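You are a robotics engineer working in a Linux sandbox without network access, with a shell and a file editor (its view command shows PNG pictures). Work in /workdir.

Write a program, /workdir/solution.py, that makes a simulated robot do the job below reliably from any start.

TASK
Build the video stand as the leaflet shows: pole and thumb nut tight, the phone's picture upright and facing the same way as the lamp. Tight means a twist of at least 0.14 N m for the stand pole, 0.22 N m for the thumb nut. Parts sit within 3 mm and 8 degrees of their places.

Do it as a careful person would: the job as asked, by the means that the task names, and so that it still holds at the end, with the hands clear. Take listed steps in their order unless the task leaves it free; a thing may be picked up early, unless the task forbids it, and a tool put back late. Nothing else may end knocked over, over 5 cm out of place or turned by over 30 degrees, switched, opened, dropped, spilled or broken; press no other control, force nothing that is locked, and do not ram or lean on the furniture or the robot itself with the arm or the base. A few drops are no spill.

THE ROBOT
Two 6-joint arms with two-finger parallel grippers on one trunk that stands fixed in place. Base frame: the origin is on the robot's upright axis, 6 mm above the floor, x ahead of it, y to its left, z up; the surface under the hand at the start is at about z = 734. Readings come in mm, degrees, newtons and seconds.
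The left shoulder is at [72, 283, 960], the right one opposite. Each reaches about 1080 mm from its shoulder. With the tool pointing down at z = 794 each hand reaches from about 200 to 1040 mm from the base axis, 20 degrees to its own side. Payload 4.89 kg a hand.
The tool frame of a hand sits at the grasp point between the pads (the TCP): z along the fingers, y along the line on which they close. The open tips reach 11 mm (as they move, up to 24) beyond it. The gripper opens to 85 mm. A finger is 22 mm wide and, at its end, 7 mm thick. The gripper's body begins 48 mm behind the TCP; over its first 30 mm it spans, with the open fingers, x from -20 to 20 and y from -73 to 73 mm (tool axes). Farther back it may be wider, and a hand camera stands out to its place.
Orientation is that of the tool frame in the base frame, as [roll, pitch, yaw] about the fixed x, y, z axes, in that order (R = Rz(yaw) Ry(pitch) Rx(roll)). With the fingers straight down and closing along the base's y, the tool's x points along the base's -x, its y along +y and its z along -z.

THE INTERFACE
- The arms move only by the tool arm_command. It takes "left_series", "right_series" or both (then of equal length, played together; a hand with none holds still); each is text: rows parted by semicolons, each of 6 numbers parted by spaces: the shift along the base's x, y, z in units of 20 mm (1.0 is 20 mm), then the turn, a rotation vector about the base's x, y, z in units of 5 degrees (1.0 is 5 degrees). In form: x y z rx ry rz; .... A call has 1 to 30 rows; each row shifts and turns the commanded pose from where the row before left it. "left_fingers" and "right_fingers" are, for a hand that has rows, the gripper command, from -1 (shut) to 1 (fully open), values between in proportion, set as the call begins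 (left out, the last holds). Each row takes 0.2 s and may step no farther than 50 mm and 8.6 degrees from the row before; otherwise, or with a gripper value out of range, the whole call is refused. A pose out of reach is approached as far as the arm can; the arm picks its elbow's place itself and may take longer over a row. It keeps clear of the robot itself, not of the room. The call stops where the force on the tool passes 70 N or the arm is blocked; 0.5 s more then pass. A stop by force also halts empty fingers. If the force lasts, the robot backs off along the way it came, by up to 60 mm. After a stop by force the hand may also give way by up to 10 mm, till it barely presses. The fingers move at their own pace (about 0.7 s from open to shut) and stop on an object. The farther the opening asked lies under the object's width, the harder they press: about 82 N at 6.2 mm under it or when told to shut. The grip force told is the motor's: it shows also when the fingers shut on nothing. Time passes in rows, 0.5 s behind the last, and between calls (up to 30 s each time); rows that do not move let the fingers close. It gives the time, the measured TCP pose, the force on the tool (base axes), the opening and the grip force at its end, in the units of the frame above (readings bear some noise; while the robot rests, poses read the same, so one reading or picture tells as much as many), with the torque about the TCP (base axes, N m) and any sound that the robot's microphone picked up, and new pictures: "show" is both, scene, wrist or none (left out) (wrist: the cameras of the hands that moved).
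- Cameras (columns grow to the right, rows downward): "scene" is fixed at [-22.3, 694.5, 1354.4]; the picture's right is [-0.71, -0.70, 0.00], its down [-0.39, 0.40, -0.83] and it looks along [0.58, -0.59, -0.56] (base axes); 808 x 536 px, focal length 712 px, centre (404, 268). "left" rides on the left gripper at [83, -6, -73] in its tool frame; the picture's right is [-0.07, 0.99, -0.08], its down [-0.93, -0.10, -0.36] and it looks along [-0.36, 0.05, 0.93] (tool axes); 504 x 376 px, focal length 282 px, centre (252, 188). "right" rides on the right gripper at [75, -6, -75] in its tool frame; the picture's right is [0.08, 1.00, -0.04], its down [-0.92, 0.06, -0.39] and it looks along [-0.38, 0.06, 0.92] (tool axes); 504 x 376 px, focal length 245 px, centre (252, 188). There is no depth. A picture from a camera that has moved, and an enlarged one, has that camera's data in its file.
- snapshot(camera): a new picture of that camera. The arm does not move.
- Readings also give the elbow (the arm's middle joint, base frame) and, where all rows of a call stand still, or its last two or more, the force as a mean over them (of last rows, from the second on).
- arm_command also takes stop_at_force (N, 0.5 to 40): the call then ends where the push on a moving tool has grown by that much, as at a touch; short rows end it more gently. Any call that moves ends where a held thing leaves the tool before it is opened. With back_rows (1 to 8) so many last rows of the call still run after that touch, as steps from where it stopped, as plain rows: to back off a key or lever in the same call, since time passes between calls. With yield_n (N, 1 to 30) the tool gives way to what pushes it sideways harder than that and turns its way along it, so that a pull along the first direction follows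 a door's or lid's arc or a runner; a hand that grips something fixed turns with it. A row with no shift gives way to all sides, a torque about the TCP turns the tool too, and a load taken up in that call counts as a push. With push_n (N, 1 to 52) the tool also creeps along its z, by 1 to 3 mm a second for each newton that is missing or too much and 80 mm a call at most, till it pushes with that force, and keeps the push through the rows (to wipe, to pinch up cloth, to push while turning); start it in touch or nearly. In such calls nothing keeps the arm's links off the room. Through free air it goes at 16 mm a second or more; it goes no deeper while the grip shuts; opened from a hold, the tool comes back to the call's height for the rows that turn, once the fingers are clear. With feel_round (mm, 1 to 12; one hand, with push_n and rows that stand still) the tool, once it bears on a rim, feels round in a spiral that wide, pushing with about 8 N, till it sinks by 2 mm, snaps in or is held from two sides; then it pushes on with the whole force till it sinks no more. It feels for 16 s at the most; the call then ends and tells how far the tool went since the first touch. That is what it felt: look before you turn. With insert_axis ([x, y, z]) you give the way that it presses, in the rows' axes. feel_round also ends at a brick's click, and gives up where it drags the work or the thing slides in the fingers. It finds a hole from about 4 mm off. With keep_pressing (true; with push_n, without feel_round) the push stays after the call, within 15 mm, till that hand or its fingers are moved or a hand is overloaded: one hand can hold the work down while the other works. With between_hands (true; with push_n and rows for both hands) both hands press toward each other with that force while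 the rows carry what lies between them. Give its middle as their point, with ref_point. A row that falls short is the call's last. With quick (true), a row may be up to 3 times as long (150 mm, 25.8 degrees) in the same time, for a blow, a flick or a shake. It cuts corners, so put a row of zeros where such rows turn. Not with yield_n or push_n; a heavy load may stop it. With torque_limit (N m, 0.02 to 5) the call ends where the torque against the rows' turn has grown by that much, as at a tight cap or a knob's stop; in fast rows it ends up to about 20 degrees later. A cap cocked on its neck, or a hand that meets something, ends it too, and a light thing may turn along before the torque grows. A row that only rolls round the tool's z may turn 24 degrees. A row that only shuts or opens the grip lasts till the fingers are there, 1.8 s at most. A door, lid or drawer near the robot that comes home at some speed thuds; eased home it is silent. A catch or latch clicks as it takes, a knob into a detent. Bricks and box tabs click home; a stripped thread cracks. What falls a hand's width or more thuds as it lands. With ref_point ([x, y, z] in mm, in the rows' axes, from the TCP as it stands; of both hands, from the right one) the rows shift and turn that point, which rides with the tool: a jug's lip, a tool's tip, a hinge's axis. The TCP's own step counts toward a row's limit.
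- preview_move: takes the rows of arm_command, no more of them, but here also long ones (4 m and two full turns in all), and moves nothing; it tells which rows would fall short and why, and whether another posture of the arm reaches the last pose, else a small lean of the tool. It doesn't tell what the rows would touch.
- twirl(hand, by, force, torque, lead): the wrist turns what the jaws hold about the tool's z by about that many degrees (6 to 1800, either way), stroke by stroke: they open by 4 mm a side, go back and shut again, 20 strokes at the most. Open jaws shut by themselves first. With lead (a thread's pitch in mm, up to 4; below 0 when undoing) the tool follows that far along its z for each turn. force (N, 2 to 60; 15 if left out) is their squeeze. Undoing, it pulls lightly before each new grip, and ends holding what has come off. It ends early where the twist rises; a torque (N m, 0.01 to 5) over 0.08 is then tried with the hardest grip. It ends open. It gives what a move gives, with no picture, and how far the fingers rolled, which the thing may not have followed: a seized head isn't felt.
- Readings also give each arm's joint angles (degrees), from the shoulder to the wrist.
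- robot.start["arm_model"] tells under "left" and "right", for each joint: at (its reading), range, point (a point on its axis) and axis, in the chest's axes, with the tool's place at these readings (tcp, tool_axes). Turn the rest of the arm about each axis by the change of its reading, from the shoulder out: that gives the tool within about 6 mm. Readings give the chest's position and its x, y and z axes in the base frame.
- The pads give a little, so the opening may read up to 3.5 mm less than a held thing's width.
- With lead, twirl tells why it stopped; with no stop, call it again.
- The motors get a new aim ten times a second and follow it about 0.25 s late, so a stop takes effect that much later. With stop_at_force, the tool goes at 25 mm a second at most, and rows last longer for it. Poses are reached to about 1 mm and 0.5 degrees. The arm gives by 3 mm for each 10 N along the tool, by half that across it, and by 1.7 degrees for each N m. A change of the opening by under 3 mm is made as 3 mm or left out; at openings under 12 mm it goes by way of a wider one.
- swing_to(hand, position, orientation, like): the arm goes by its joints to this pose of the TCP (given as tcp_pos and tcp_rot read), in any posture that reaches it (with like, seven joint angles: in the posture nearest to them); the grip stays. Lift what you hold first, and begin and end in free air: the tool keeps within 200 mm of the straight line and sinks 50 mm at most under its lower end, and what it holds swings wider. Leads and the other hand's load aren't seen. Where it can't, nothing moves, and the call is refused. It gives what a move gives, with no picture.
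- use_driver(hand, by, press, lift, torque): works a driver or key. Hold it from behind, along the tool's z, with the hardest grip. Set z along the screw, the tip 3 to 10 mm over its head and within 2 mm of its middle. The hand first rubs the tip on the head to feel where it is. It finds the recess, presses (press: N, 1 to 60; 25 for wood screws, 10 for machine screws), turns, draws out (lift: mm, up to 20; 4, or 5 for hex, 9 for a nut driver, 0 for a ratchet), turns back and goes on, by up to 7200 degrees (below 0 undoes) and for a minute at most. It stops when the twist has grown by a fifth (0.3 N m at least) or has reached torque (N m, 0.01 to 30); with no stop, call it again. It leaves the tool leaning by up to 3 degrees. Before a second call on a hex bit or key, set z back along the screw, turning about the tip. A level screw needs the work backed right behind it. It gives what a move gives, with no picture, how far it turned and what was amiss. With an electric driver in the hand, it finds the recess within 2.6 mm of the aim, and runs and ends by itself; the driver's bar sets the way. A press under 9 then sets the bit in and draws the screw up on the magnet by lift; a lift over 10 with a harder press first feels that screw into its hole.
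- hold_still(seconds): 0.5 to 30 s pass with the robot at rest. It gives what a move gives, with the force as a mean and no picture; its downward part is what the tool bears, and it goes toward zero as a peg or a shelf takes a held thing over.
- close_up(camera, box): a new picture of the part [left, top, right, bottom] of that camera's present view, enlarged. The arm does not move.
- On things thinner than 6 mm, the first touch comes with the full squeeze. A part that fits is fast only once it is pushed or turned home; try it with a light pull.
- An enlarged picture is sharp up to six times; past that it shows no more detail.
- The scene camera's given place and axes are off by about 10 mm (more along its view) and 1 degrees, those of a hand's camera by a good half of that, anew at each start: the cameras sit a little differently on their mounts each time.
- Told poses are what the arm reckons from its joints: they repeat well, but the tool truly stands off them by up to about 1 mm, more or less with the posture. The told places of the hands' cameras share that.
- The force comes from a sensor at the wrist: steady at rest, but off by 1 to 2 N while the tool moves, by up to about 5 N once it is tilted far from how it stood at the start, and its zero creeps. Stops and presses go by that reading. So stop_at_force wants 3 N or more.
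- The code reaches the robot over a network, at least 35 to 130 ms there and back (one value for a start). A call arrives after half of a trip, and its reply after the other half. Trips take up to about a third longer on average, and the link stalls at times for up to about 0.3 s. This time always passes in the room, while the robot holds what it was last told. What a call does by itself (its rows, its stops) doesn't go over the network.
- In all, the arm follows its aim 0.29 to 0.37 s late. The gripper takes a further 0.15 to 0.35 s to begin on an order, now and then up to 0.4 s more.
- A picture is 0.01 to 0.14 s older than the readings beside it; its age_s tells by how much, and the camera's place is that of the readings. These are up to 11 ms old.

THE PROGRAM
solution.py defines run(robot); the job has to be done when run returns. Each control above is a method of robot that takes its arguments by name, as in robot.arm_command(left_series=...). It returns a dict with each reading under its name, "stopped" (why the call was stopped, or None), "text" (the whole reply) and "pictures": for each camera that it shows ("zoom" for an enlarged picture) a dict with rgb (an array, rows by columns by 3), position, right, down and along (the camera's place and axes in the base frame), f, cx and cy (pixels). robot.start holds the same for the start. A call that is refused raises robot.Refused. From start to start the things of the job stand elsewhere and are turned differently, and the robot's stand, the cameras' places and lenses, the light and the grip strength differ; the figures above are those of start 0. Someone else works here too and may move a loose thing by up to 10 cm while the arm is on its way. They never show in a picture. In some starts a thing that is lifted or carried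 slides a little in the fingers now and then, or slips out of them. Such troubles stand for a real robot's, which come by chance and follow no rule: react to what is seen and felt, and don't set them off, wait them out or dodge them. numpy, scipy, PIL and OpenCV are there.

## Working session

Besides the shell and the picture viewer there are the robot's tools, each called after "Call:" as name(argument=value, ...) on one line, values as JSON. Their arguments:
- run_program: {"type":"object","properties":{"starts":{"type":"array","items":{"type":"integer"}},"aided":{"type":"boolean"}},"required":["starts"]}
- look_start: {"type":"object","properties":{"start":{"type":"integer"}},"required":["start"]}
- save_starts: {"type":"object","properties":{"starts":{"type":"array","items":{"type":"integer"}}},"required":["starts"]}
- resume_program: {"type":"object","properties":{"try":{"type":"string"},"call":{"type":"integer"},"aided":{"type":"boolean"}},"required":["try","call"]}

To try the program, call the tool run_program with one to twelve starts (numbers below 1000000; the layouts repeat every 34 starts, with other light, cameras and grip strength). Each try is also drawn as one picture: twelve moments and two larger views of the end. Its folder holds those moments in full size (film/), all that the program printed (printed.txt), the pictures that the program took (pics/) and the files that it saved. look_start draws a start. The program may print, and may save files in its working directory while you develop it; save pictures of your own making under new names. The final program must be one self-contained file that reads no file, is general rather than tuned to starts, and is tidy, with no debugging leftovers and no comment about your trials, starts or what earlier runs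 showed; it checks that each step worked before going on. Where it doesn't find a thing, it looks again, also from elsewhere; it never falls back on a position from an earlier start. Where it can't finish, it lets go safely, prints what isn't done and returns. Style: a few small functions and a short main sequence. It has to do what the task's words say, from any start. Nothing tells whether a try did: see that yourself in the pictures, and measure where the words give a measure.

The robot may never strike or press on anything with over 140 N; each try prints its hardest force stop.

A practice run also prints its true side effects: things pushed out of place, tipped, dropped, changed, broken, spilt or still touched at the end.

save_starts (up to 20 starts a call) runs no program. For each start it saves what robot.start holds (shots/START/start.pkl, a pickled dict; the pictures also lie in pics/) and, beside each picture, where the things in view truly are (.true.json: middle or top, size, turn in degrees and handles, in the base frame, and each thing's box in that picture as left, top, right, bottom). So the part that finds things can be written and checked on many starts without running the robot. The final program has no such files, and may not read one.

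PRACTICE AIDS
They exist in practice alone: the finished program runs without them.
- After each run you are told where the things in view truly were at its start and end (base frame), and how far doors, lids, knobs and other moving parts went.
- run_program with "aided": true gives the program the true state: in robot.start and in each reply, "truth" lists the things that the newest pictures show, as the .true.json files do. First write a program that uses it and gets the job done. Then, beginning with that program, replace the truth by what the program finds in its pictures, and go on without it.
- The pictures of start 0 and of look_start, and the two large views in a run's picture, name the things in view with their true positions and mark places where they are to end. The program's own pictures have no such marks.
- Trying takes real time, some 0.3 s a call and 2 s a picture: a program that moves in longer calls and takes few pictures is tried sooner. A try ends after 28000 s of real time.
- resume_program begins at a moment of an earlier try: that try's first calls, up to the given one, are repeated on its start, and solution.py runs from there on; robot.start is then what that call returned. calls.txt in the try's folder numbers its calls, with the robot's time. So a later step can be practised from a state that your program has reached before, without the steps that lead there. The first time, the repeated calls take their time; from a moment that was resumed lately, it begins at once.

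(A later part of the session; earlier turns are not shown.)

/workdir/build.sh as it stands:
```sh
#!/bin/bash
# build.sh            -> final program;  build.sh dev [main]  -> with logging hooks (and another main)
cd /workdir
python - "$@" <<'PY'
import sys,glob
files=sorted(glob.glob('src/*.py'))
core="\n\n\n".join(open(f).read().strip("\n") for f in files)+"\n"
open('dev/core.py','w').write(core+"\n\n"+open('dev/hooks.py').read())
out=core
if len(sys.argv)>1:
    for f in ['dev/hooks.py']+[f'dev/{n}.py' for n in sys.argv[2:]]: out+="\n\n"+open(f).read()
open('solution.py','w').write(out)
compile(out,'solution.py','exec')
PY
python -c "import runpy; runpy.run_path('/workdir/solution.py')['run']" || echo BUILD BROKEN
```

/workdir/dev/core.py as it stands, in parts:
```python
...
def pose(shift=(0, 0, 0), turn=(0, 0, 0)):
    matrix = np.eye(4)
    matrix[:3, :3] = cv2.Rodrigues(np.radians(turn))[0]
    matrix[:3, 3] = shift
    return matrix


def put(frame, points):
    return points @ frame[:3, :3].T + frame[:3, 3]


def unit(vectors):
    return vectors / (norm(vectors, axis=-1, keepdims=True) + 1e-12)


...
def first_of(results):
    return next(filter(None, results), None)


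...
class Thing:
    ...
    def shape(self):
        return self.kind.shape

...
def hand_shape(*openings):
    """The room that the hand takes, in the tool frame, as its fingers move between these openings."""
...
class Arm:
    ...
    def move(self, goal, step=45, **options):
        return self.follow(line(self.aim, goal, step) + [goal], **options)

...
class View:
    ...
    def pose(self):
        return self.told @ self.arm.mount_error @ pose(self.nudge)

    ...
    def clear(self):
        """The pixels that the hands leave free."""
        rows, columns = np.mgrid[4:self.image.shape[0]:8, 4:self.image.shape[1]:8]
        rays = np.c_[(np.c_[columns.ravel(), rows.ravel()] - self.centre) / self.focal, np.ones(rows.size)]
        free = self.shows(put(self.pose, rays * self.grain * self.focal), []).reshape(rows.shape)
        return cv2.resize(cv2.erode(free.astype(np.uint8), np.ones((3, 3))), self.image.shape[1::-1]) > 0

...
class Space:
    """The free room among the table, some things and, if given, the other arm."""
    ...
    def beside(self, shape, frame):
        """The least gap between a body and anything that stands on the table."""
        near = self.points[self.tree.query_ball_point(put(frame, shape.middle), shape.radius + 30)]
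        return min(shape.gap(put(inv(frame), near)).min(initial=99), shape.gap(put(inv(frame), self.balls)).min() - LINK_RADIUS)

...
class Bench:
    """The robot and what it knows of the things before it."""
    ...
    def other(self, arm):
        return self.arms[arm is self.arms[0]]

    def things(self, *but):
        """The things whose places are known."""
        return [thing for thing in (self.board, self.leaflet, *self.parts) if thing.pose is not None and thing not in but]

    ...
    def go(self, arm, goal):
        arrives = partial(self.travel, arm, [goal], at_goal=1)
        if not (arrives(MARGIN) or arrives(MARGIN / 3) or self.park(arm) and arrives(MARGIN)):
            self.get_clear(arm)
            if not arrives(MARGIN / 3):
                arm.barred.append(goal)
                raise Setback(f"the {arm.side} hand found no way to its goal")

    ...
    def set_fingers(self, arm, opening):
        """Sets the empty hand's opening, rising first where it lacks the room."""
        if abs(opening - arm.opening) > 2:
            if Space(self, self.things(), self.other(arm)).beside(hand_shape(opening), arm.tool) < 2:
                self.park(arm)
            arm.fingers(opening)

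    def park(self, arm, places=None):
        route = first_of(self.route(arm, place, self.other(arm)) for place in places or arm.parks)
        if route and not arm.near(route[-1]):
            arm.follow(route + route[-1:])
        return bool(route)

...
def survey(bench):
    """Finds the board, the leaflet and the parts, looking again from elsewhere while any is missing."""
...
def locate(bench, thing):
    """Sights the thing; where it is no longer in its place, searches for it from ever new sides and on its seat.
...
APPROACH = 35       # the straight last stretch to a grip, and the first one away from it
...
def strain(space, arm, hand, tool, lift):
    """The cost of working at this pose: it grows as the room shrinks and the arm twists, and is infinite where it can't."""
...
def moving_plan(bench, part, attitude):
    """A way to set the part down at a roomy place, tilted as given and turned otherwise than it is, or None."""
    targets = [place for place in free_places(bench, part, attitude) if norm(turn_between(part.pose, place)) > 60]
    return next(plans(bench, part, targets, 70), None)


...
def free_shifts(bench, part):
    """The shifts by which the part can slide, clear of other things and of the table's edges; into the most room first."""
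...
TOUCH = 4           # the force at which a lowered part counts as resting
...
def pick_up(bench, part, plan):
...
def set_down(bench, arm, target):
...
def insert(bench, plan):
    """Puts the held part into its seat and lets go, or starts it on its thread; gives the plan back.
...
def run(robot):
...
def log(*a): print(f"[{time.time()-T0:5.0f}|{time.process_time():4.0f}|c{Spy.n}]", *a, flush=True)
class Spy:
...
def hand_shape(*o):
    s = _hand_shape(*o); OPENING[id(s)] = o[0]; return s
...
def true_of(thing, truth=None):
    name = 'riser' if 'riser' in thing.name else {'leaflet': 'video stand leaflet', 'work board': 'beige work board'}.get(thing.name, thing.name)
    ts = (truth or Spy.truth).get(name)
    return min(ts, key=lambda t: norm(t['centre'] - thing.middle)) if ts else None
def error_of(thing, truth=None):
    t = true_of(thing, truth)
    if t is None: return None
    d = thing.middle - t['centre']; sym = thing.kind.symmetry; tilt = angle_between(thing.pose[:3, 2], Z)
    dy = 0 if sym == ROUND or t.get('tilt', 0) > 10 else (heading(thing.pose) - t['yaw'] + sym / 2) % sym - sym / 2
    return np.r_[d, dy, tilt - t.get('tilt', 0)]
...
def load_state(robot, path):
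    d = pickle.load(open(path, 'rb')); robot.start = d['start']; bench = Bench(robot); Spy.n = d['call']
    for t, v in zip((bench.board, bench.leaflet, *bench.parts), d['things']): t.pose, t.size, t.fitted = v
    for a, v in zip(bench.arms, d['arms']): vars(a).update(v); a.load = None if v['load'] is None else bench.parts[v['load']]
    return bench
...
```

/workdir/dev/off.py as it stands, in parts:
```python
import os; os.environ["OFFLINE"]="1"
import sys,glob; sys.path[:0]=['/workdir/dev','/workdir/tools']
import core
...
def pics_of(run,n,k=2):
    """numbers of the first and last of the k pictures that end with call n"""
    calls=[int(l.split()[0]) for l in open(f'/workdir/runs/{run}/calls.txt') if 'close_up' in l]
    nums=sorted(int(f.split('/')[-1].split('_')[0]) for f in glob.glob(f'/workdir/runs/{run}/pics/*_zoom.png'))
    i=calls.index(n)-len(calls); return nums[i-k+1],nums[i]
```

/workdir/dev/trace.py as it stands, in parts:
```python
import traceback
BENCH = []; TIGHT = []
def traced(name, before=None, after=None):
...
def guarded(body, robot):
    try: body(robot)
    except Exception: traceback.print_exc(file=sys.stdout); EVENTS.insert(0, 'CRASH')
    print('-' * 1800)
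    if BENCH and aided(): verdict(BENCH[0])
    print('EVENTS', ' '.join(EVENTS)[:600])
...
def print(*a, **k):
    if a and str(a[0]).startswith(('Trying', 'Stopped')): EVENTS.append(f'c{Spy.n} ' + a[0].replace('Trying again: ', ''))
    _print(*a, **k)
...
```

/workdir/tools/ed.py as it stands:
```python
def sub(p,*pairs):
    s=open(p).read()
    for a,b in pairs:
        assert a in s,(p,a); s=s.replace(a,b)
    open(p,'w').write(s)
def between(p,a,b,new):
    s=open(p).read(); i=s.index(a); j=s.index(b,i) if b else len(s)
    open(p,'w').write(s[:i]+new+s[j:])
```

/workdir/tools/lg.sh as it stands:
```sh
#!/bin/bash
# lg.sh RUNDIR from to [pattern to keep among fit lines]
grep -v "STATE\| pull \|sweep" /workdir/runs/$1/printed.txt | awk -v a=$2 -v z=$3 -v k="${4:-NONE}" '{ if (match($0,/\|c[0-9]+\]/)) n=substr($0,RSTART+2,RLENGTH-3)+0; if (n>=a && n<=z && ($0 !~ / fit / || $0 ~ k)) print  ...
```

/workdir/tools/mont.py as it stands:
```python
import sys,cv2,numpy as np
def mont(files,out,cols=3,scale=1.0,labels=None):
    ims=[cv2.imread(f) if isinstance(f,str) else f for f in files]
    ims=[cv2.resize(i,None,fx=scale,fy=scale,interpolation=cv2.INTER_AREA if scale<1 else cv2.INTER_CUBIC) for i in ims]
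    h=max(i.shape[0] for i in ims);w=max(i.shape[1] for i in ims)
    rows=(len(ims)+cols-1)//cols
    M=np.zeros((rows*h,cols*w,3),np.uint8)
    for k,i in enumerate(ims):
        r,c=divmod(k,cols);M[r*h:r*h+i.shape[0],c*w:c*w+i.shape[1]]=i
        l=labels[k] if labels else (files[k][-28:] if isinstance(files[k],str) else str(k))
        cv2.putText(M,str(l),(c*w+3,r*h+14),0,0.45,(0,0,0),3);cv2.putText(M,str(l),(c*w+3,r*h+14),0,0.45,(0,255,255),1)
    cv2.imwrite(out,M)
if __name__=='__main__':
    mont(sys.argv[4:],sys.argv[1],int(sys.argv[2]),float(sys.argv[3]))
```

```bash
cd /workdir; awk '$1>=1276 && $1<=1304' runs/071_start12/calls.txt | cut -c1-210; grep -n "pull" runs/071_start12/printed.txt | awk -F'|' '{n=substr($3,2)+0; if (n>1060 && n<1620) print}' | sed 's/^.*|c/c/' | cut -c1-150; cat tools/sheet2.py
```

```text
1276 2395.3 s arm_command
1277 2397.1 s arm_command
1278 2402.9 s arm_command
1279 2404.0 s hold_still
1280 2406.4 s arm_command
1281 2408.1 s arm_command
1282 2409.2 s arm_command
1283 2411.4 s arm_command
1284 2412.7 s arm_command
1285 2414.5 s arm_command
1286 2414.6 s snapshot
1287 2422.1 s arm_command
1288 2428.8 s arm_command
1289 2429.9 s hold_still
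1290 2430.0 s close_up
1291 2436.7 s arm_command
1292 2437.8 s hold_still
1293 2437.9 s close_up
1294 2446.3 s arm_command
1295 2451.4 s arm_command
1296 2452.5 s hold_still
1297 2454.9 s arm_command
1298 2456.9 s arm_command
1299 2458.0 s arm_command
1300 2460.2 s arm_command
1301 2461.5 s arm_command
1302 2463.3 s arm_command
1303 2463.4 s snapshot
1304 2470.1 s arm_command
c1071]      pull d [-0.1 -1.7  3.6] F [-1.0, 0.9, 4.2] M [0.06, -0.01, 0.01] open 0.0 72.2
c1194]      pull d [ 0.4 -0.4  4.1] F [-0.5, 0.9, 0.7] M [-0.15, -0.08, 0.02] open 0.0 72.5
c1212]      pull d [-0.2  0.3  5.1] F [-3.4, -1.9, 0.1] M [0.14, -0.33, -0.03] open 0.0 60.8
c1281]      pull d [-0.8 -0.   6. ] F [-0.3, 1.1, 2.4] M [-0.14, -0.05, 0.03] open 0.0 62.5
c1298]      pull d [ 0.6 -0.3  5.8] F [-0.6, 1.3, 1.2] M [-0.18, -0.11, 0.01] open 0.0 62.8
c1315]      pull d [ 0.1 -0.1  5.5] F [-0.1, 0.7, 1.7] M [-0.1, -0.01, 0.01] open 0.0 72.3
c1332]      pull d [0.5 0.4 5.9] F [0.2, 0.4, 0.8] M [-0.04, 0.03, 0.0] open 0.0 63.1
c1364]      pull d [-1.6  1.8  8.1] F [4.2, -0.9, 2.0] M [-0.13, 0.35, 0.47] open 0.0 65.8
c1384]      pull d [-0.5 -0.1  6. ] F [-0.3, 1.4, 1.3] M [-0.2, -0.05, 0.01] open 0.0 66.9
c1401]      pull d [0.3 0.  5.9] F [-0.3, 1.1, 1.0] M [-0.15, -0.03, 0.0] open 0.0 66.1
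c1418]      pull d [ 0.2 -0.1  4.6] F [0.1, 2.0, 1.2] M [-0.23, -0.03, 0.15] open 0.0 65.8
c1451]      pull d [-0.4  0.9  5.5] F [1.0, 2.0, 1.7] M [-0.28, 0.13, 0.16] open 0.0 49.7
c1470]      pull d [0.1 1.4 5.4] F [0.3, 1.9, 1.4] M [-0.28, 0.04, 0.12] open 0.0 66.1
c1487]      pull d [ 0.1 -0.4  2.7] F [1.2, 2.1, 1.2] M [-0.15, 0.08, 0.26] open 0.0 66.4
c1504]      pull d [-0.6  1.6  7.1] F [1.9, 2.2, 1.8] M [-0.09, 0.21, -0.4] open 0.0 65.4
c1546]      pull d [0.7 0.8 5.9] F [-1.4, 1.0, 1.5] M [-0.12, -0.19, -0.01] open 0.0 66.3
c1563]      pull d [-0.  -0.6  4.2] F [-0.9, 1.6, 0.9] M [-0.21, -0.14, 0.12] open 0.0 66.0
c1580]      pull d [0.9 0.4 3.4] F [-0.7, -1.6, -0.6] M [0.16, 0.01, -0.04] open 0.0 66.4
c1598]      pull d [-0.6  0.5  7. ] F [-0.1, 2.0, 1.4] M [-0.27, -0.03, 0.09] open 0.0 66.3
import sys,glob,cv2,numpy as np
d=glob.glob(f'runs/{sys.argv[1]}*')[0]; out=sys.argv[2]; ids=sys.argv[3:]
ims=[]
for i in ids:
    p=glob.glob(f'{d}/pics/{int(i):03d}_*.png')[0]
    im=cv2.resize(cv2.imread(p),(390,291)); cv2.putText(im,i,(5,20),0,.6,(0,255,255),2); ims.append(im)
while len(ims)%4: ims.append(ims[0]*0)
cv2.imwrite(f'view/{out}.png',np.vstack([np.hstack(ims[k:k+4]) for k in range(0,len(ims),4)]))
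```

```bash
cd /workdir; python - <<'E'
import sys; sys.path.insert(0,'dev')
from off import pics_of
r='071_start12'
ids=[]
for c in (1275,1293,1310,1344,1430,1610): ids+=list(pics_of(r,c,2))
print(ids)
import subprocess; subprocess.run(['python','tools/sheet2.py',r,'d12']+[str(i) for i in ids])
E
```

```text
[1322, 1327, 1342, 1345, 1359, 1362, 1392, 1396, 1478, 1482, 1658, 1662]
```

View /workdir/view/d12.png

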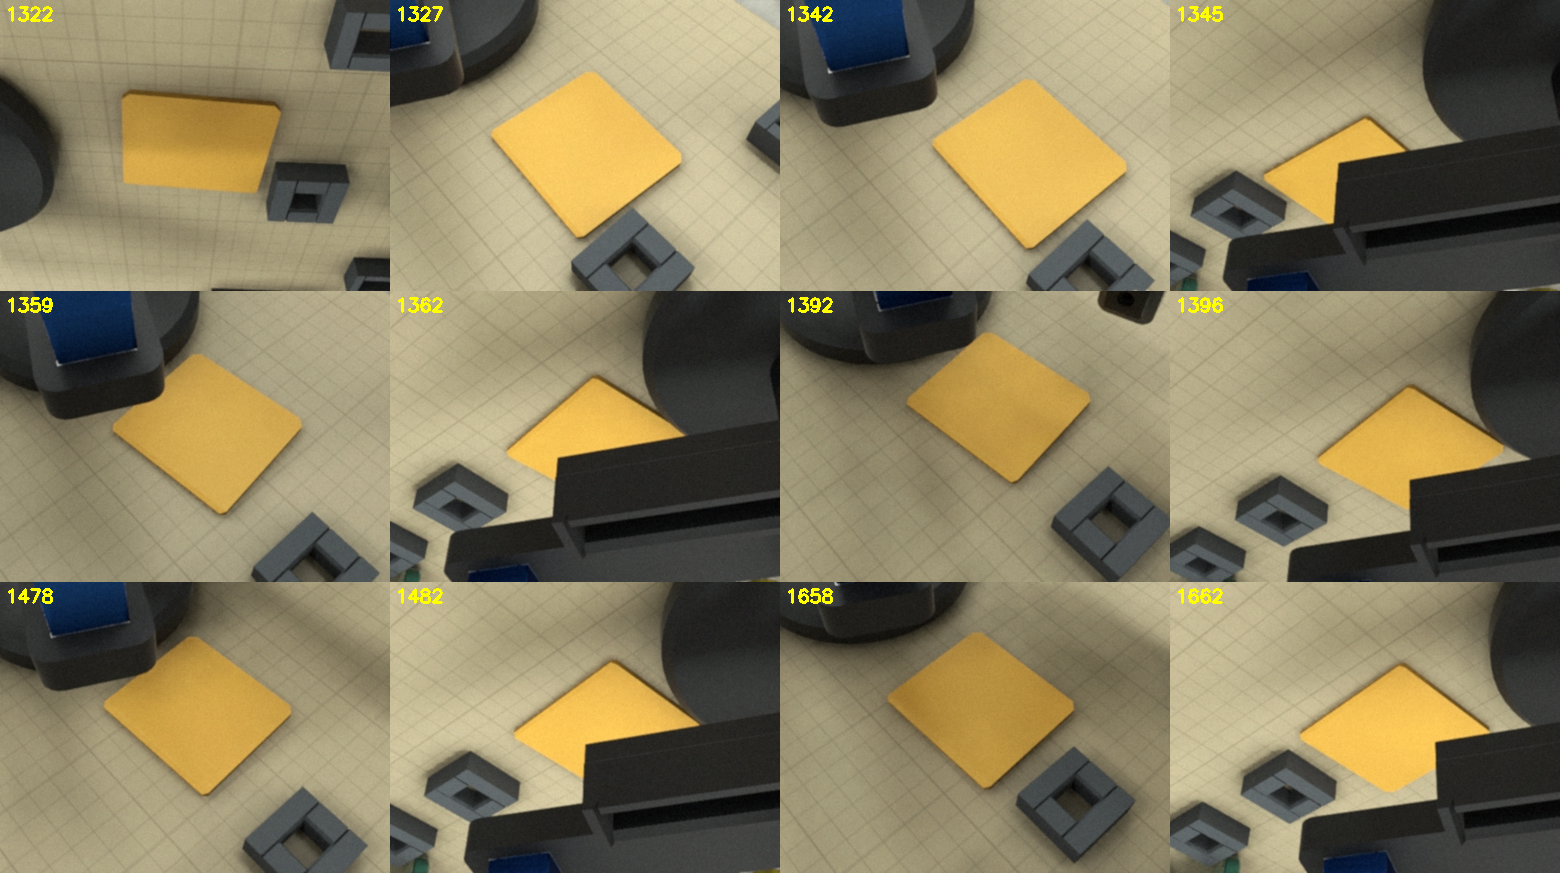

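```bash
cd /workdir; cat > dev/main_push.py <<'E'
def body(robot):
    b = Bench(robot); BENCH.append(b); survey(b); d = b.parts[10]
    locate(b, d)
    plan = first_of(moving_plan(b, d, pose(turn=axis * 40)) for axis in (X, -X))
    pick_up(b, d, plan); set_down(b, plan.arm, plan.target); locate(b, d); home = d.middle; log('home', home, error_of(d))
    hand = hand_shape(0); corners = hand.corners
    def true():
        b.robot.snapshot(camera=arm.side); b.robot.snapshot(camera='scene'); return np.array(true_of(d)['centre'], float)
    arm = min(b.arms, key=lambda a: -a.sign * home[1]); b.park(b.other(arm)); b.set_fingers(arm, 0); out = []
    for slant, bearing, roll in [(0, 0, 0), (0, 90, 0), (0, 45, 0), (25, 0, 0), (25, 0, 90), (25, 90, 0), (25, 90, 90), (25, 180, 0), (25, 180, 90),
                                 (60, 0, 0), (60, 0, 90), (60, 90, 0), (60, 90, 90), (45, 180, 0), (45, 180, 90)]:
        res = []
        for gap in 0.8, 0, -0.8:
            try:
                t0 = true(); d.pose = pose((t0 - d.middle) * (1, 1, 0)) @ d.pose
                everything, space = Space(b, b.things()), Space(b, b.things(d)); way = None
                for shift in sorted([s for s in free_shifts(b, d) if norm(s) < 35], key=lambda s: norm(d.middle + s - home)):
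                    shift = shift * 40 / 30
                    course = pose(d.middle, Z * np.degrees(np.arctan2(shift[1], shift[0])))
                    for br, rl in product((bearing, -bearing), (roll, roll + 180)):
                        att = pose(turn=Z * br) @ pose(turn=Y * (180 - slant)) @ pose(turn=Z * rl); tips = put(att, corners[corners[:, 2] > 0])
                        tool = course @ pose((-54, 0, 1.5) - tips[tips[:, 2] < tips[:, 2].min() + 0.5].mean(0)) @ att
                        if not way and all(space.beside(hand, pose(shift * k / 6) @ tool) > 2 for k in range(7)) and strain(everything, arm, hand, tool, 0) + strain(space, arm, hand, pose(shift) @ tool, 0) < 16: way = tool, shift
                    if way: break
                if not way: res.append('-'); continue
                tool, shift = way
                b.go(arm, tool @ pose(-Z * APPROACH)); arm.move(tool, stop_at_force=8)
                arm.move(pose(-Z * 9) @ arm.aim, step=1.01, stop_at_force=TOUCH); z0 = arm.tool[2, 3]; f0 = arm.force[2]
                arm.move(pose(Z * gap) @ arm.tool); z1 = arm.tool[2, 3]
                s = arm.move(pose(shift) @ arm.aim, step=5, stop_at_force=8); z2 = arm.tool[2, 3]; went = norm((arm.tool - tool)[:2, 3]); f2 = arm.force[2]
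                arm.move(pose(Z * 3) @ tool, step=20); arm.move(tool @ pose(-Z * APPROACH), step=10)
                res.append('t%.1f f%.0f z%.1f,%.1f f%.0f w%.0f M%.0f' % (z0 - tool[2, 3], f0, z1 - z0, z2 - z0, f2, went, (true() - t0) @ unit(shift)))
            except Setback as e: res.append('x')
        out.append(f'{slant},{bearing},{roll}: ' + ' | '.join(res)); log(out[-1])
    BENCH.clear()
def run(robot): guarded(body, Spy(robot))
E
./build.sh dev trace main_push
```

```text
(no output)
```

Call:
run_program(starts=[12], aided=true)

```text
start 12: the program ran to its end; ended at 172 s after 192 calls; force stops 0; side effects: none; picture: runs/072_start12/film.png
truly, at the start (base frame, mm): stand foot middle [581.0, 58.0, 769.0], turned -87.0 degrees; cross bar middle [469.0, 61.0, 761.0], turned -79.0 degrees; riser middle [719.0, 345.0, 763.0], turned -94.0 degrees; riser middle [620.0, -24.0, 774.0], turned -151.0 degrees; phone cradle middle [659.0, 405.0, 759.0], turned -108.0 degrees; demo phone middle [641.0, -167.0, 786.0], turned 89.0 degrees; video lamp middle [682.0, 266.0, 784.0], turned 171.0 degrees; amber diffuser middle [446.0, -101.0, 783.0], turned -91.0 degrees; lamp battery middle [601.0, -119.0, 783.0], turned -54.0 degrees; microphone holder middle [501.0, -299.0, 760.0], turned 29.0 degrees; microphone middle [577.0, -319.0, 775.0], turned -125.0 degrees; windscreen middle [741.0, -67.0, 761.0]; stand pole middle [391.0, 112.0, 757.0], turned -96.0 degrees; thumb nut middle [602.0, 293.0, 763.0], turned -41.0 degrees; beige work board middle [555.0, 59.0, 756.0], turned -91.0 degrees
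truly, at the end (base frame, mm): stand foot middle [581.0, 58.0, 769.0], turned -87.0 degrees; cross bar middle [469.0, 61.0, 761.0], turned -79.0 degrees; riser middle [719.0, 345.0, 763.0], turned -94.0 degrees; riser middle [620.0, -24.0, 774.0], turned -151.0 degrees; phone cradle middle [659.0, 405.0, 759.0], turned -108.0 degrees; demo phone middle [641.0, -167.0, 786.0], turned 89.0 degrees; video lamp middle [682.0, 266.0, 784.0], turned 171.0 degrees; amber diffuser middle [564.0, -42.0, 756.0], turned 132.0 degrees; lamp battery middle [601.0, -119.0, 783.0], turned -54.0 degrees; microphone holder middle [501.0, -299.0, 760.0], turned 29.0 degrees; windscreen middle [741.0, -67.0, 761.0]; stand pole middle [391.0, 112.0, 757.0], turned -96.0 degrees; thumb nut middle [602.0, 293.0, 763.0], turned -41.0 degrees; beige work board middle [555.0, 59.0, 756.0], turned -91.0 degrees; video stand leaflet middle [902.0, 37.0, 876.0], turned -88.0 degrees
100]    sight amber diffuser 2 views [-0.7  0.1  0.7  0.   0.4]
[  237| 103|c100] home [563.3 -41.9 756.7] [-0.7  0.1  0.7  0.  -0.4]
[  246| 104|c108] 0,0,0: - | - | -
[  249| 104|c114] 0,90,0: - | - | -
[  252| 104|c120] 0,45,0: - | - | -
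[  255| 104|c126] 25,0,0: - | - | -
[  258| 104|c132] 25,0,90: - | - | -
[  262| 105|c138] 25,90,0: - | - | -
[  265| 105|c144] 25,90,90: - | - | -
[  268| 105|c150] 25,180,0: - | - | -
[  271| 105|c156] 25,180,90: - | - | -
[  274| 105|c162] 60,0,0: - | - | -
[  277| 106|c168] 60,0,90: - | - | -
[  280| 106|c174] 60,90,0: - | - | -
[  283| 106|c180] 60,90,90: - | - | -
[  286| 106|c186] 45,180,0: - | - | -
[  289| 106|c192] 45,180,90: - | - | -
------------------------------------------------------------------------------------------------------------------------------------------------------------------------------------------------------------------------------------------------------------------------------------------------------------------------------------------------------------------------------------------------------------------------------------------------------------------------------------------------------------------------------------------------------------------------------------------------------------------------------------------------------------------------------------------------------------------------------------------------------------------------------------------------------------------------------------------------------------------------------------------------------------------------------------------------------------------------------------------------------------------------------------------------------------------------------------------------------------------------------------------------------------------------------------------------------------------------------------------------------------------------------------------------------------------------------------------------------------------------------------------------------------------------------------------------------------------------------------------------------------------------------------------------------------------------------------------------------------------------------------------------------------------------------------------------------------------------------------------------------------------------------------------------------------------------------------------------------------------------
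EVENTS
```

```bash
cd /workdir; cat > /tmp/t.py <<'E'
import sys; sys.path.insert(0,'/workdir/dev')
from off import *
b=load_state(NS(Refused=KeyboardInterrupt),'/workdir/runs/072_start12/state_survey.pkl'); d=b.parts[10]
d.pose=pose((563.3,-41.9,756.7),Z*132)@pose(turn=X*90)@pose(-d.shape.middle*d.size)
print(d.middle, free_shifts(b,d))
for t in b.things(): print(t.name, put(inv(b.board.frame),t.middle))
E
python /tmp/t.py
```

```text
[563.3 -41.9 756.7] [array([ 23.8, -18.3,   0. ]), array([ 28.3, -10. ,   0. ])]
work board [ 0.  0. 13.]
leaflet [ 15.3 339.7 139.3]
stand foot [-0.2 27.2 27.6]
stand pole [ -50.6 -172.2   15.2]
cross bar [  0.1 -89.1  19.2]
thumb nut [-244.4   42.7   20.8]
lamp's riser [-302.1  162.9   20.9]
microphone's riser [83.7 70.2 33.1]
phone cradle [-362.1   98.4   17.2]
microphone holder [372.9 -46.1  18.5]
video lamp [-217.4  126.8   42.3]
microphone [391.8  33.2  33.4]
amber diffuser [104.1  11.6  14.6]
lamp battery [183.2  53.1  42.6]
windscreen [125.  196.6  18.4]
demo phone [232.3  95.2  43.2]
```

```bash
cd /workdir; python - <<'E'
import sys; sys.path.insert(0,'tools')
from ed import sub
sub('dev/main_push.py',
("""    b = Bench(robot); BENCH.append(b); survey(b); d = b.parts[10]
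""","""    b = load_state(robot, '/workdir/runs/072_start12/state_survey.pkl'); BENCH.append(b); d = b.parts[10]
    def free_places(bench, part, attitude):
        corners = put(attitude, part.shape.corners * part.size); underside = np.r_[corners[:, :2].mean(0), corners[:, 2].min()]
        return [pose(put(b.board.frame, np.array([-232, -85, 12])), Z * turn) @ pose(-underside) @ attitude for turn in range(0, 360, 180)]
    globals()['free_places'] = free_places
"""),
("[s for s in free_shifts(b, d) if norm(s) < 35]","[b.board.pose[:3, 0] * k for k in (30, -30)]"))
E
grep -n "STATE" runs/072_start12/printed.txt; sed -i 's/print(.-. \* 1800)/print("-" * PAD)/; s/^BENCH = \[\]; TIGHT = \[\]/BENCH = []; TIGHT = []; PAD = 1800/' dev/trace.py; ./build.sh dev trace main_push
```

```text
3:[  153|  99|c63] STATE survey
```

Call:
resume_program(try="072_start12", call=63, aided=true)

```text
start 12: the program ran to its end; ended at 785 s after 522 calls; force stops 0; side effects: none; picture: runs/073_start12/film.png
truly, at the start (base frame, mm): stand foot middle [581.0, 58.0, 769.0], turned -87.0 degrees; cross bar middle [469.0, 61.0, 761.0], turned -79.0 degrees; riser middle [719.0, 345.0, 763.0], turned -94.0 degrees; riser middle [620.0, -24.0, 774.0], turned -151.0 degrees; phone cradle middle [659.0, 405.0, 759.0], turned -108.0 degrees; demo phone middle [641.0, -167.0, 786.0], turned 89.0 degrees; video lamp middle [682.0, 266.0, 784.0], turned 171.0 degrees; amber diffuser middle [446.0, -101.0, 783.0], turned -91.0 degrees; lamp battery middle [601.0, -119.0, 783.0], turned -54.0 degrees; microphone holder middle [501.0, -299.0, 760.0], turned 29.0 degrees; microphone middle [577.0, -319.0, 775.0], turned -125.0 degrees; windscreen middle [741.0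, -67.0, 761.0]; stand pole middle [391.0, 112.0, 757.0], turned -96.0 degrees; thumb nut middle [602.0, 293.0, 763.0], turned -41.0 degrees; beige work board middle [555.0, 59.0, 756.0], turned -91.0 degrees
truly, at the end (base frame, mm): stand foot middle [581.0, 58.0, 769.0], turned -87.0 degrees; cross bar middle [469.0, 61.0, 761.0], turned -79.0 degrees; riser middle [719.0, 345.0, 763.0], turned -94.0 degrees; riser middle [620.0, -24.0, 774.0], turned -151.0 degrees; phone cradle middle [659.0, 405.0, 759.0], turned -108.0 degrees; demo phone middle [641.0, -167.0, 786.0], turned 89.0 degrees; video lamp middle [682.0, 266.0, 784.0], turned 171.0 degrees; amber diffuser middle [488.0, 285.0, 756.0], turned -2.0 degrees; lamp battery middle [601.0, -119.0, 783.0], turned -54.0 degrees; microphone holder middle [501.0, -299.0, 760.0], turned 29.0 degrees; microphone middle [577.0, -319.0, 775.0], turned -125.0 degrees; windscreen middle [741.0, -67.0, 761.0]; stand pole middle [390.0, 112.0, 757.0], turned -96.0 degrees; thumb nut middle [602.0, 293.0, 763.0], turned -41.0 degrees; beige work board middle [555.0, 59.0, 756.0], turned -91.0 degrees
,0.2 f-1 w8 M0
[  645|  10|c425] 25,180,90: t-4.1 f1 z0.9,2.8 f2 w31 M2 | t-4.1 f-0 z0.0,0.1 f-1 w39 M13 | t-4.1 f0 z0.0,0.9 f-1 w34 M11
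[  694|  11|c461] 60,0,0: t-1.3 f-0 z1.0,1.1 f-1 w29 M9 | t-1.3 f0 z0.1,0.3 f-1 w27 M7 | t-1.2 f-0 z-0.2,-0.1 f-0 w2 M0
[  749|  11|c497] 60,0,90: t-6.2 f-0 z0.9,2.2 f3 w38 M12 | t-6.2 f0 z0.0,2.0 f-0 w32 M9 | t-6.4 f0 z0.0,0.7 f3 w13 M0
[  752|  12|c503] 60,90,0: - | - | -
[  755|  12|c509] 60,90,90: - | - | -
[  817|  12|c546] 45,180,0: t-0.6 f1 z0.5,1.7 f4 w40 M14 | t-0.8 f-0 z0.0,1.0 f4 w38 M13 | t-0.7 f-0 z0.0,-0.2 f3 w5 M0
[  892|  13|c585] 45,180,90: t-6.0 f-0 z1.2,1.6 f-1 w31 M9 | t-5.7 f0 z0.0,1.1 f4 w39 M15 | t-6.0 f0 z0.0,-0.1 f3 w14 M0
------------------------------------------------------------------------------------------------------------------------------------------------------------------------------------------------------------------------------------------------------------------------------------------------------------------------------------------------------------------------------------------------------------------------------------------------------------------------------------------------------------------------------------------------------------------------------------------------------------------------------------------------------------------------------------------------------------------------------------------------------------------------------------------------------------------------------------------------------------------------------------------------------------------------------------------------------------------------------------------------------------------------------------------------------------------------------------------------------------------------------------------------------------------------------------------------------------------------------------------------------------------------------------------------------------------------------------------------------------------------------------------------------------------------------------------------------------------------------------------------------------------------------------------------------------------------------------------------------------------------------------------------------------------------------------------------------------------------------------------------------------------------------------------------------------------------------------------------------------------------
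EVENTS
```

```bash
cd /workdir; grep -E "\] [0-9]+,[0-9]+,[0-9]+:" runs/073_start12/printed.txt | sed 's/^.*\] //'
```

```text
0,0,0: t-3.1 f0 z1.2,0.9 f-1 w40 M24 | t-2.9 f1 z0.0,0.0 f-1 w40 M25 | t-2.8 f0 z0.0,-0.2 f3 w40 M24
0,90,0: t-2.8 f-0 z0.8,2.6 f2 w25 M0 | t-2.8 f1 z0.0,0.0 f-1 w38 M18 | t-3.0 f-0 z0.0,0.1 f-0 w12 M0
0,45,0: t-3.0 f-0 z1.1,2.6 f2 w31 M15 | t-3.0 f0 z0.0,0.1 f-1 w39 M24 | t-2.9 f1 z0.0,0.1 f-0 w10 M1
25,0,0: t-1.7 f0 z0.9,2.6 f4 w39 M10 | t-1.7 f-0 z0.0,1.7 f4 w39 M11 | t-1.7 f0 z0.0,0.0 f-0 w4 M0
25,0,90: t-4.1 f0 z1.1,0.9 f-1 w22 M2 | t-4.0 f0 z0.0,1.7 f4 w38 M14 | t-4.1 f-0 z0.0,0.0 f-0 w3 M0
25,90,0: t-1.6 f0 z1.0,0.8 f-1 w40 M19 | t-1.7 f1 z0.0,0.2 f0 w40 M20 | t-1.6 f-0 z0.0,0.2 f-0 w18 M2
25,90,90: t-4.0 f0 z0.8,1.1 f-0 w39 M23 | t-4.1 f0 z0.0,0.0 f0 w40 M25 | t-4.1 f-0 z0.0,0.1 f-1 w7 M0
25,180,0: t-1.5 f0 z0.9,1.2 f-1 w40 M17 | t-1.7 f0 z0.0,0.0 f4 w40 M17 | t-1.7 f0 z0.0,0.2 f-1 w8 M0
25,180,90: t-4.1 f1 z0.9,2.8 f2 w31 M2 | t-4.1 f-0 z0.0,0.1 f-1 w39 M13 | t-4.1 f0 z0.0,0.9 f-1 w34 M11
60,0,0: t-1.3 f-0 z1.0,1.1 f-1 w29 M9 | t-1.3 f0 z0.1,0.3 f-1 w27 M7 | t-1.2 f-0 z-0.2,-0.1 f-0 w2 M0
60,0,90: t-6.2 f-0 z0.9,2.2 f3 w38 M12 | t-6.2 f0 z0.0,2.0 f-0 w32 M9 | t-6.4 f0 z0.0,0.7 f3 w13 M0
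60,90,0: - | - | -
60,90,90: - | - | -
45,180,0: t-0.6 f1 z0.5,1.7 f4 w40 M14 | t-0.8 f-0 z0.0,1.0 f4 w38 M13 | t-0.7 f-0 z0.0,-0.2 f3 w5 M0
45,180,90: t-6.0 f-0 z1.2,1.6 f-1 w31 M9 | t-5.7 f0 z0.0,1.1 f4 w39 M15 | t-6.0 f0 z0.0,-0.1 f3 w14 M0
```

```bash
cd /workdir; python - <<'E'
import sys; sys.path.insert(0,'tools')
from ed import sub
sub('dev/main_push.py',("for gap in 0.8, 0, -0.8:","for gap in 0, -0.3, -0.7:"),("s = arm.move(pose(shift) @ arm.aim, step=5, stop_at_force=8)","s = arm.move(pose(shift) @ arm.aim, step=5, stop_at_force=16)"),
("(60, 90, 0), (60, 90, 90)","(45, 90, 0), (45, 90, 90)"),("def run(robot)","PAD = 2600\ndef run(robot)"))
E
./build.sh dev trace main_push
```

```text
(no output)
```

Call:
resume_program(try="072_start12", call=63, aided=true)

```text
start 12: the program ran to its end; ended at 892 s after 581 calls; force stops 0; side effects: none; picture: runs/074_start12/film.png
truly, at the start (base frame, mm): stand foot middle [581.0, 58.0, 769.0], turned -87.0 degrees; cross bar middle [469.0, 61.0, 761.0], turned -79.0 degrees; riser middle [719.0, 345.0, 763.0], turned -94.0 degrees; riser middle [620.0, -24.0, 774.0], turned -151.0 degrees; phone cradle middle [659.0, 405.0, 759.0], turned -108.0 degrees; demo phone middle [641.0, -167.0, 786.0], turned 89.0 degrees; video lamp middle [682.0, 266.0, 784.0], turned 171.0 degrees; amber diffuser middle [446.0, -101.0, 783.0], turned -91.0 degrees; lamp battery middle [601.0, -119.0, 783.0], turned -54.0 degrees; microphone holder middle [501.0, -299.0, 760.0], turned 29.0 degrees; microphone middle [577.0, -319.0, 775.0], turned -125.0 degrees; windscreen middle [741.0, -67.0, 761.0]; stand pole middle [391.0, 112.0, 757.0], turned -96.0 degrees; thumb nut middle [602.0,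 293.0, 763.0], turned -41.0 degrees; beige work board middle [555.0, 59.0, 756.0], turned -91.0 degrees
truly, at the end (base frame, mm): stand foot middle [581.0, 58.0, 769.0], turned -87.0 degrees; cross bar middle [469.0, 61.0, 761.0], turned -79.0 degrees; riser middle [719.0, 345.0, 763.0], turned -94.0 degrees; riser middle [620.0, -24.0, 774.0], turned -151.0 degrees; phone cradle middle [659.0, 405.0, 759.0], turned -108.0 degrees; demo phone middle [641.0, -167.0, 786.0], turned 89.0 degrees; video lamp middle [682.0, 266.0, 784.0], turned 171.0 degrees; amber diffuser middle [494.0, 287.0, 756.0], turned -2.0 degrees; lamp battery middle [601.0, -119.0, 783.0], turned -54.0 degrees; microphone holder middle [501.0, -299.0, 760.0], turned 29.0 degrees; microphone middle [577.0, -319.0, 775.0], turned -125.0 degrees; windscreen middle [741.0, -67.0, 761.0]; stand pole middle [390.0, 112.0, 757.0], turned -96.0 degrees; thumb nut middle [602.0, 293.0, 763.0], turned -41.0 degrees; beige work board middle [555.0, 59.0, 756.0], turned -91.0 degrees
-------------------------------------------------------------------------------------------------------------------------------------------------------------------------------------------------------------------------------------------------------------------------------------------------------------------------------------------------------------------------------------------------------------------------------------------------------------------------------------------------------------------------------------------------------------------------------------------------------------------------------------------------------------------------------------------------------------------------------------------------------------------------------------------------------------------------------------------------------------------------------------------------------------------------------------------------------------------------------------------------------------------------------------------------------------------------------------------------------------------------------------------------------------------------------------------------------------------------------------------------------------------------------------------------------------------------------------------------------------------------------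------------------------------------------------------------------------------------------------------------------------------------------------------------------------------------------------------------------------------------------------------------------------------------------------------------------------------------------------------------------------------------------------------------------------------------------------------------------------------------------------------------------------------------------------------------------------------------------------------------------------------------------------------------------------------------------------------------------------------------------------------------------------------------------------------------------------------------------------------------------------------------------------------------------------------------------------------------------------------------------------------------------------------------------------------------------------------------------------------------------------------------------------------------------------------------------------------------
EVENTS
```

```bash
cd /workdir; grep -E "\] [0-9]+,[0-9]+,[0-9]+:" runs/074_start12/printed.txt | sed 's/^.*\] //'; cat dev/mc2.py; cat dev/par.sh
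```

```text
0,0,0: t-3.1 f1 z0.0,0.0 f-0 w39 M24 | t-3.3 f1 z0.0,0.1 f-0 w40 M25 | t-3.2 f0 z0.0,0.0 f4 w40 M24
0,90,0: t-3.2 f-0 z0.0,-0.1 f-0 w39 M19 | t-3.1 f0 z0.0,-0.2 f-0 w39 M19 | t-3.2 f-0 z0.0,0.9 f6 w39 M16
0,45,0: t-3.1 f0 z0.0,0.2 f-0 w40 M25 | t-3.1 f-0 z0.0,0.0 f-1 w40 M26 | t-3.2 f0 z0.0,0.1 f2 w40 M25
25,0,0: t-2.0 f0 z0.0,1.7 f3 w39 M10 | t-1.8 f0 z0.0,1.3 f3 w38 M10 | t-1.9 f-0 z0.0,1.0 f4 w38 M11
25,0,90: t-4.6 f-1 z0.0,2.1 f5 w39 M1 | t-4.4 f0 z0.0,2.2 f5 w39 M2 | t-4.5 f0 z0.0,2.1 f8 w38 M1
25,90,0: t-2.0 f-0 z0.0,0.0 f-1 w40 M19 | t-2.0 f1 z0.0,0.2 f0 w40 M19 | t-1.9 f-1 z0.0,0.3 f3 w40 M19
25,90,90: t-4.7 f1 z0.0,0.2 f0 w40 M24 | t-4.3 f0 z0.0,-0.3 f-0 w40 M24 | t-4.5 f0 z-0.1,0.1 f3 w40 M25
25,180,0: t-1.9 f0 z0.0,0.1 f-1 w40 M18 | t-2.0 f-0 z0.0,0.1 f-0 w40 M18 | t-2.0 f0 z0.0,0.1 f4 w40 M18
25,180,90: t-4.4 f-0 z0.0,1.3 f4 w40 M12 | t-4.3 f-0 z0.0,0.0 f-1 w40 M14 | t-4.6 f-0 z0.0,0.9 f5 w39 M13
60,0,0: t-1.7 f-1 z0.0,1.2 f-1 w39 M16 | t-1.6 f-0 z0.0,1.3 f-1 w33 M14 | t-1.5 f-1 z0.0,1.0 f7 w37 M13
60,0,90: t-6.1 f-0 z0.0,1.1 f3 w9 M0 | t-6.2 f-0 z0.0,1.8 f6 w17 M0 | t-5.1 f-1 z-0.2,0.8 f3 w8 M0
45,90,0: t-1.1 f1 z0.0,0.2 f0 w40 M20 | t-1.0 f0 z0.0,-0.1 f-0 w39 M18 | t-1.0 f1 z0.0,0.0 f4 w39 M18
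45,90,90: t-6.1 f0 z0.0,-0.1 f-0 w40 M23 | t-6.1 f0 z0.0,0.0 f-0 w40 M24 | t-6.3 f1 z0.0,0.1 f3 w40 M24
45,180,0: t-1.0 f0 z0.0,0.9 f3 w39 M14 | t-0.9 f1 z0.0,0.9 f5 w39 M15 | t-1.1 f0 z-0.1,0.5 f4 w39 M15
45,180,90: t-6.0 f1 z0.0,1.3 f5 w39 M14 | t-6.1 f1 z0.0,1.0 f7 w40 M14 | t-6.1 f1 z0.0,0.8 f5 w40 M16
"""Monte Carlo: the diffuser or phone has toppled near its slot or on the way to the stand."""
from fake import *
from scipy.optimize import linprog
def rest(b,part,at,yaw,face):
    sp=Space(b,b.things(part)); half=np.ptp(part.shape.corners,axis=0)/2*part.size
    F=pose(at*(1,1,0),Z*yaw); L=put(inv(F),sp.points); L=L[(np.abs(L[:,:2])<half[[0,2]]-.5).all(1)]
    g=np.array([(x,y,0) for x in np.linspace(-half[0],half[0],25) for y in np.linspace(-half[2],half[2],25)]); G=put(inv(F),b.ground(put(F,g)+Z*at[2]))
    if len(L) and L[:,2].max()>G[:,2].max()+20: return
    A=np.r_[L,G]; r=linprog([0,0,1],A_ub=-np.c_[A[:,:2],np.ones(len(A))],b_ub=-A[:,2],bounds=(None,None)).x
    n=unit(np.array([-r[0],-r[1],1])); t=angle_between(n,Z)
    if t>32: return
    part.pose=F@pose(Z*r[2],unit(np.cross(Z,n)+1e-9)*t)@pose(Z*half[1])@pose(turn=X*face)@pose(-part.shape.middle*part.size)
    return round(t),put(inv(b.board.frame),part.middle)[:2].round()
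def topple(b,part,rng,mode):
    home=part.middle; yaw0=heading(part.pose); P=part.pose; half=np.ptp(part.shape.corners,axis=0)/2*part.size
    while True:
        if mode==0: side=rng.choice((1,-1)); yaw=yaw0+rng.normal(0,6); at=home+P[:3,1]*side*(half[2]+rng.uniform(-8,22))+P[:3,0]*rng.normal(0,4)
        else: yaw=rng.uniform(0,360); at=home+(b.parts[0].middle-home)*rng.uniform(0,1.2)*(mode==2)+np.r_[rng.normal(0,35,2),0]
        if r:=rest(b,part,at,yaw,rng.choice((90,-90))): return r
_sh=core.shove
def shove(b,part,*a):
    _sh(b,part,*a); r=rest(b,part,part.middle,np.degrees(np.arctan2(part.pose[1,0],part.pose[0,0])),90*np.sign(part.pose[2,1])); say(r and '%d/%d,%d'%(r[0],*r[1]))
core.shove=shove
def case(seed):
    rng=np.random.default_rng(seed); s=rng.integers(25); b=layout(s); i=10 if seed<1000 else 13
    for p in b.parts[1:i]:
        p.pose=roomiest(b,p)[0] if p.kind is BAR else p.seats()[0]; p.fitted=True
    for a in b.arms: a.aim=a.tool=a.parks[0]; a.joints=a.solve(a.tool)
    return b,b.parts[i],s,topple(b,b.parts[i],rng,seed%3)
if __name__=='__main__':
  for seed in map(int,sys.argv[1:]):
    b,part,s,(tilt,at)=case(seed); d=norm((part.middle-b.parts[0].middle)[:2])
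    seen=set(); _f=core.fetch
    def once(b,p):
        key=p.pose.round(1).tobytes(),sum(len(a.barred) for a in b.arms)
        if key in seen or len(seen)>1: p.pose=None; raise Setback('stuck')
        seen.add(key); return _f(b,p)
    core.fetch=once; o=one(b,part); core.fetch=_f
    t=' '.join(o).replace('!! Trying again: ','!').replace(' hand found no way to its goal.',' noway').replace('no grip on the '+part.name+' is within reach.','nogrip')
    if '!' in t or t.count('SHOVE')>int(os.environ.get('SH',1)) or t.count('DOWN')>2 or 'CRASH' in t: print(seed,s,tilt,at,'foot %.0f'%d,'FAIL' if 'FAIL' in t else '',t[:130],t[-4:],flush=True)
#!/bin/bash
# par.sh script args... : splits the args over two processes
cd /workdir/dev; export OMP_NUM_THREADS=1 OPENBLAS_NUM_THREADS=1; s=$1; shift; a=(); b=(); i=0
for x in "$@"; do if (( i++ % 2 )); then b+=($x); else a+=($x); fi; done
python $s "${a[@]}" > /tmp/a.txt 2>&1 & python $s "${b[@]}" > /tmp/b.txt 2>&1; wait; cat /tmp/a.txt /tmp/b.txt
```

```bash
cd /workdir; tools/lg.sh 071_start18 1020 1330 | cut -c1-150 | head -50; grep -c . dev/fake.py; sed -n 1,200p dev/fake.py | cut -c1-220
```

```text
c1053] sight lamp battery 2 views [ 0.3 -1.2 -0.5 0. -0. ]
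c1053] grasp lamp battery left cost 1.2 w 34.4 lean 0/0 err [ 0.3 -1.2 -0.5 0. -0. ]
c1063] held d [-0.6 -0.2 0.7] open 35.1 51.2
c1064] set_down lamp battery [382.3 257.3 754.6] tilt 90
c1074] lowered 1.6 d [ 0. -0.3 1.7] open 35.1 51
c1084] sight lamp battery 2 views [ 0.2 -0.8 -0.8 0. -0. ]
c1086] grasp lamp battery left cost 9.3 w 34.4 lean 45/45 err [ 0.2 -0.8 -0.8 0. -0. ]
c1096] held d [ 0.3 -0.6 0.7] open 35.1 50.9
c1097] < arm_command ['stop_at_force'] stopped in row 7 (left hand): the held thing left the tool; the commanded pose is now the m
Trying again: the lamp battery slipped out of the fingers.
c1110] sight lamp battery 2 views LOST
c1155] sight lamp battery 2 views [ 0.6 -0.8 -0.8 0. -0. ]
c1156] grasp lamp battery left cost 9.3 w 34.4 lean 45/45 err [ 0.6 -0.8 -0.8 0. -0. ]
c1166] held d [-0.5 -0.4 1. ] open 35.1 51.2
Trying again: the lamp battery and its place don't look as they should.
c1173] set_down lamp battery [345.6 164.6 754.6] tilt 90
c1183] lowered 2 d [0.1 0.5 2. ] open 35.1 51
c1210] sight lamp battery 2 views [ 0.4 -1.6 -0.8 0. -0. ]
c1211] grasp lamp battery left cost 9.2 w 34.4 lean 45/45 err [ 0.4 -1.6 -0.8 0. -0. ]
c1221] held d [0.6 0.8 1.3] open 35.1 41.8
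c1223] < arm_command [] stopped in row 5 (left hand): the held thing left the tool; the commanded pose is now the measured one
Trying again: the lamp battery slipped out of the fingers.
c1236] sight lamp battery 2 views LOST
c1281] sight lamp battery 2 views [ 0.4 -0.8 -1.1 0. -0. ]
c1282] grasp lamp battery left cost 8.8 w 34.4 lean 45/45 err [ 0.4 -0.8 -1.1 0. -0. ]
c1290] held d [-0.3 0.9 1.6] open 35.1 41.5
c1300] lowered 0.8 d [ 0.3 -0.3 0.8] open 35.1 41.8
The lamp battery is in its place.
c1304] ===== demo phone
c1318] sight demo phone 2 views [ 0.3 -0.1 -1.5 -0.3 0. ]
c1319] grasp demo phone right cost 0.8 w 8.2 lean 0/0 err [ 0.3 -0.1 -1.5 -0.3 0. ]
c1329] held d [ 0. -0.1 0.3] open 8.5 41.3
70
"""Kinematic dry run: perfect vision, perfect arm."""
from off import *
import traceback
OUT=[]
def say(*a): OUT.append(' '.join(map(str,a)))
def follow(self,poses,opening=None,**o):
    if opening is not None: self.opening=max(opening,getattr(self,'stop',0))
    for p in poses:
        j=self.solve(p,self.joints)
        if j is None:
            j=self.solve(p)
            if j is None: FAULT[0]+=1; continue
        self.joints=j
    self.aim=self.tool=poses[-1]; ROWS[0]+=len(poses)+2.5
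    if self.load: self.load.pose=self.tool@self.hold
ROWS=[0]; FAULT=[0]
Arm.follow=follow; Bench.settle=lambda s:None
Bench.close_view=lambda s,arm,t,span:NS(eye=arm.eye,project=lambda p:np.zeros(2),grain=1,agreement=lambda t,*a:-abs(turn_between(t.pose,s.parts[2].pose)[2]))
core.fit=lambda groups,views,*a,**k:[.6*bool(views)]*len(groups); core.phone_marks=lambda *a:0; core.likeness=lambda *a:.5
_g=core.grasp
def grasp(b,part,plan):
    say('%s%.1f %.0f/%.0f'%(plan.arm.side[0],plan.cost,lean(part.pose@inv(plan.hold)),lean(plan.target@inv(plan.hold)))+('' if part is CUR[0] else '('+part.name[-5:]+')'))
    plan.arm.stop=plan.width; _g(b,part,plan)
core.grasp=grasp
def lower(arm,target,depth): arm.move(target@inv(arm.hold)); return 0
core.lower=lower; core.catch_thread=lambda *a:True
def screw(b,part,plan): b.park(b.other(plan.arm)) or say('NOPARK'); core.let_go(plan.arm); return True
core.screw_tight=screw
def wrap(name,tag):
    f=getattr(core,name)
    def g(*a,**k): say(tag); return f(*a,**k)
    setattr(core,name,g)
wrap('shove','SHOVE'); wrap('set_down','DOWN'); wrap('hand_over','RELAY')
_cv=core.close_views
def close_views(b,t):
    v=_cv(b,t)
    if len(v)<2: say('VIEWS%d'%len(v))
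    return v
core.close_views=close_views
_m=core.measure
def measure(b,arm,*g):
    o=b.other(arm); p=put(inv(o.tool@o.mount),arm.load.pose[:3,3])
    if p[2]>420 or norm(p[:2])>.6*p[2]: say('NOWATCH')
    return _m(b,arm,*g)
core.measure=measure
core.print=lambda *a:say('!!',*a) if not a[0].startswith('The') else None
core.sweep=lambda *a:[]; core.search=lambda *a:None
CUR=[None]
def one(b,part):
    CUR[0]=part; OUT.clear(); t0=time.time()
    try: core.install(b,part)
    except Setback as e: say('FAIL',e)
    except Exception: say('CRASH',traceback.format_exc()[-330:]); say('x')
    if not part.fitted:
        for a in b.arms: a.load=None
        part.pose=part.seats()[0]; part.fitted=True
    if time.time()-t0>8: say('%.0fs'%(time.time()-t0))
    return list(OUT)
def layout(s):
    f=f'/workdir/dev/rec/state{s}.pkl'
    if not os.path.exists(f):
        import subprocess; subprocess.run([sys.executable,'-c',f"from t5 import *;b=loaded({s})[0];save_state(b,'tmp{s}');os.rename('state_tmp{s}.pkl','{f}')"])
    return load_state(NS(Refused=KeyboardInterrupt),f)
def brief(part,o): return part.name[-6:]+' '+' '.join(o)[:420]+'; ' if len(o)>(3 if part.kind is POLE else 1) or o[0]=='SHOVE' or float(o[0][1:].split()[0])>12 else ''
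if __name__=='__main__':
    for s in sys.argv[1:]:
        b=layout(s); ROWS[0]=FAULT[0]=0; print(s,end=': ')
        for part in b.parts[1:]:
            if part.pose is not None: print(brief(part,one(b,part)),end='')
        print('| faults',FAULT[0],flush=True)
```

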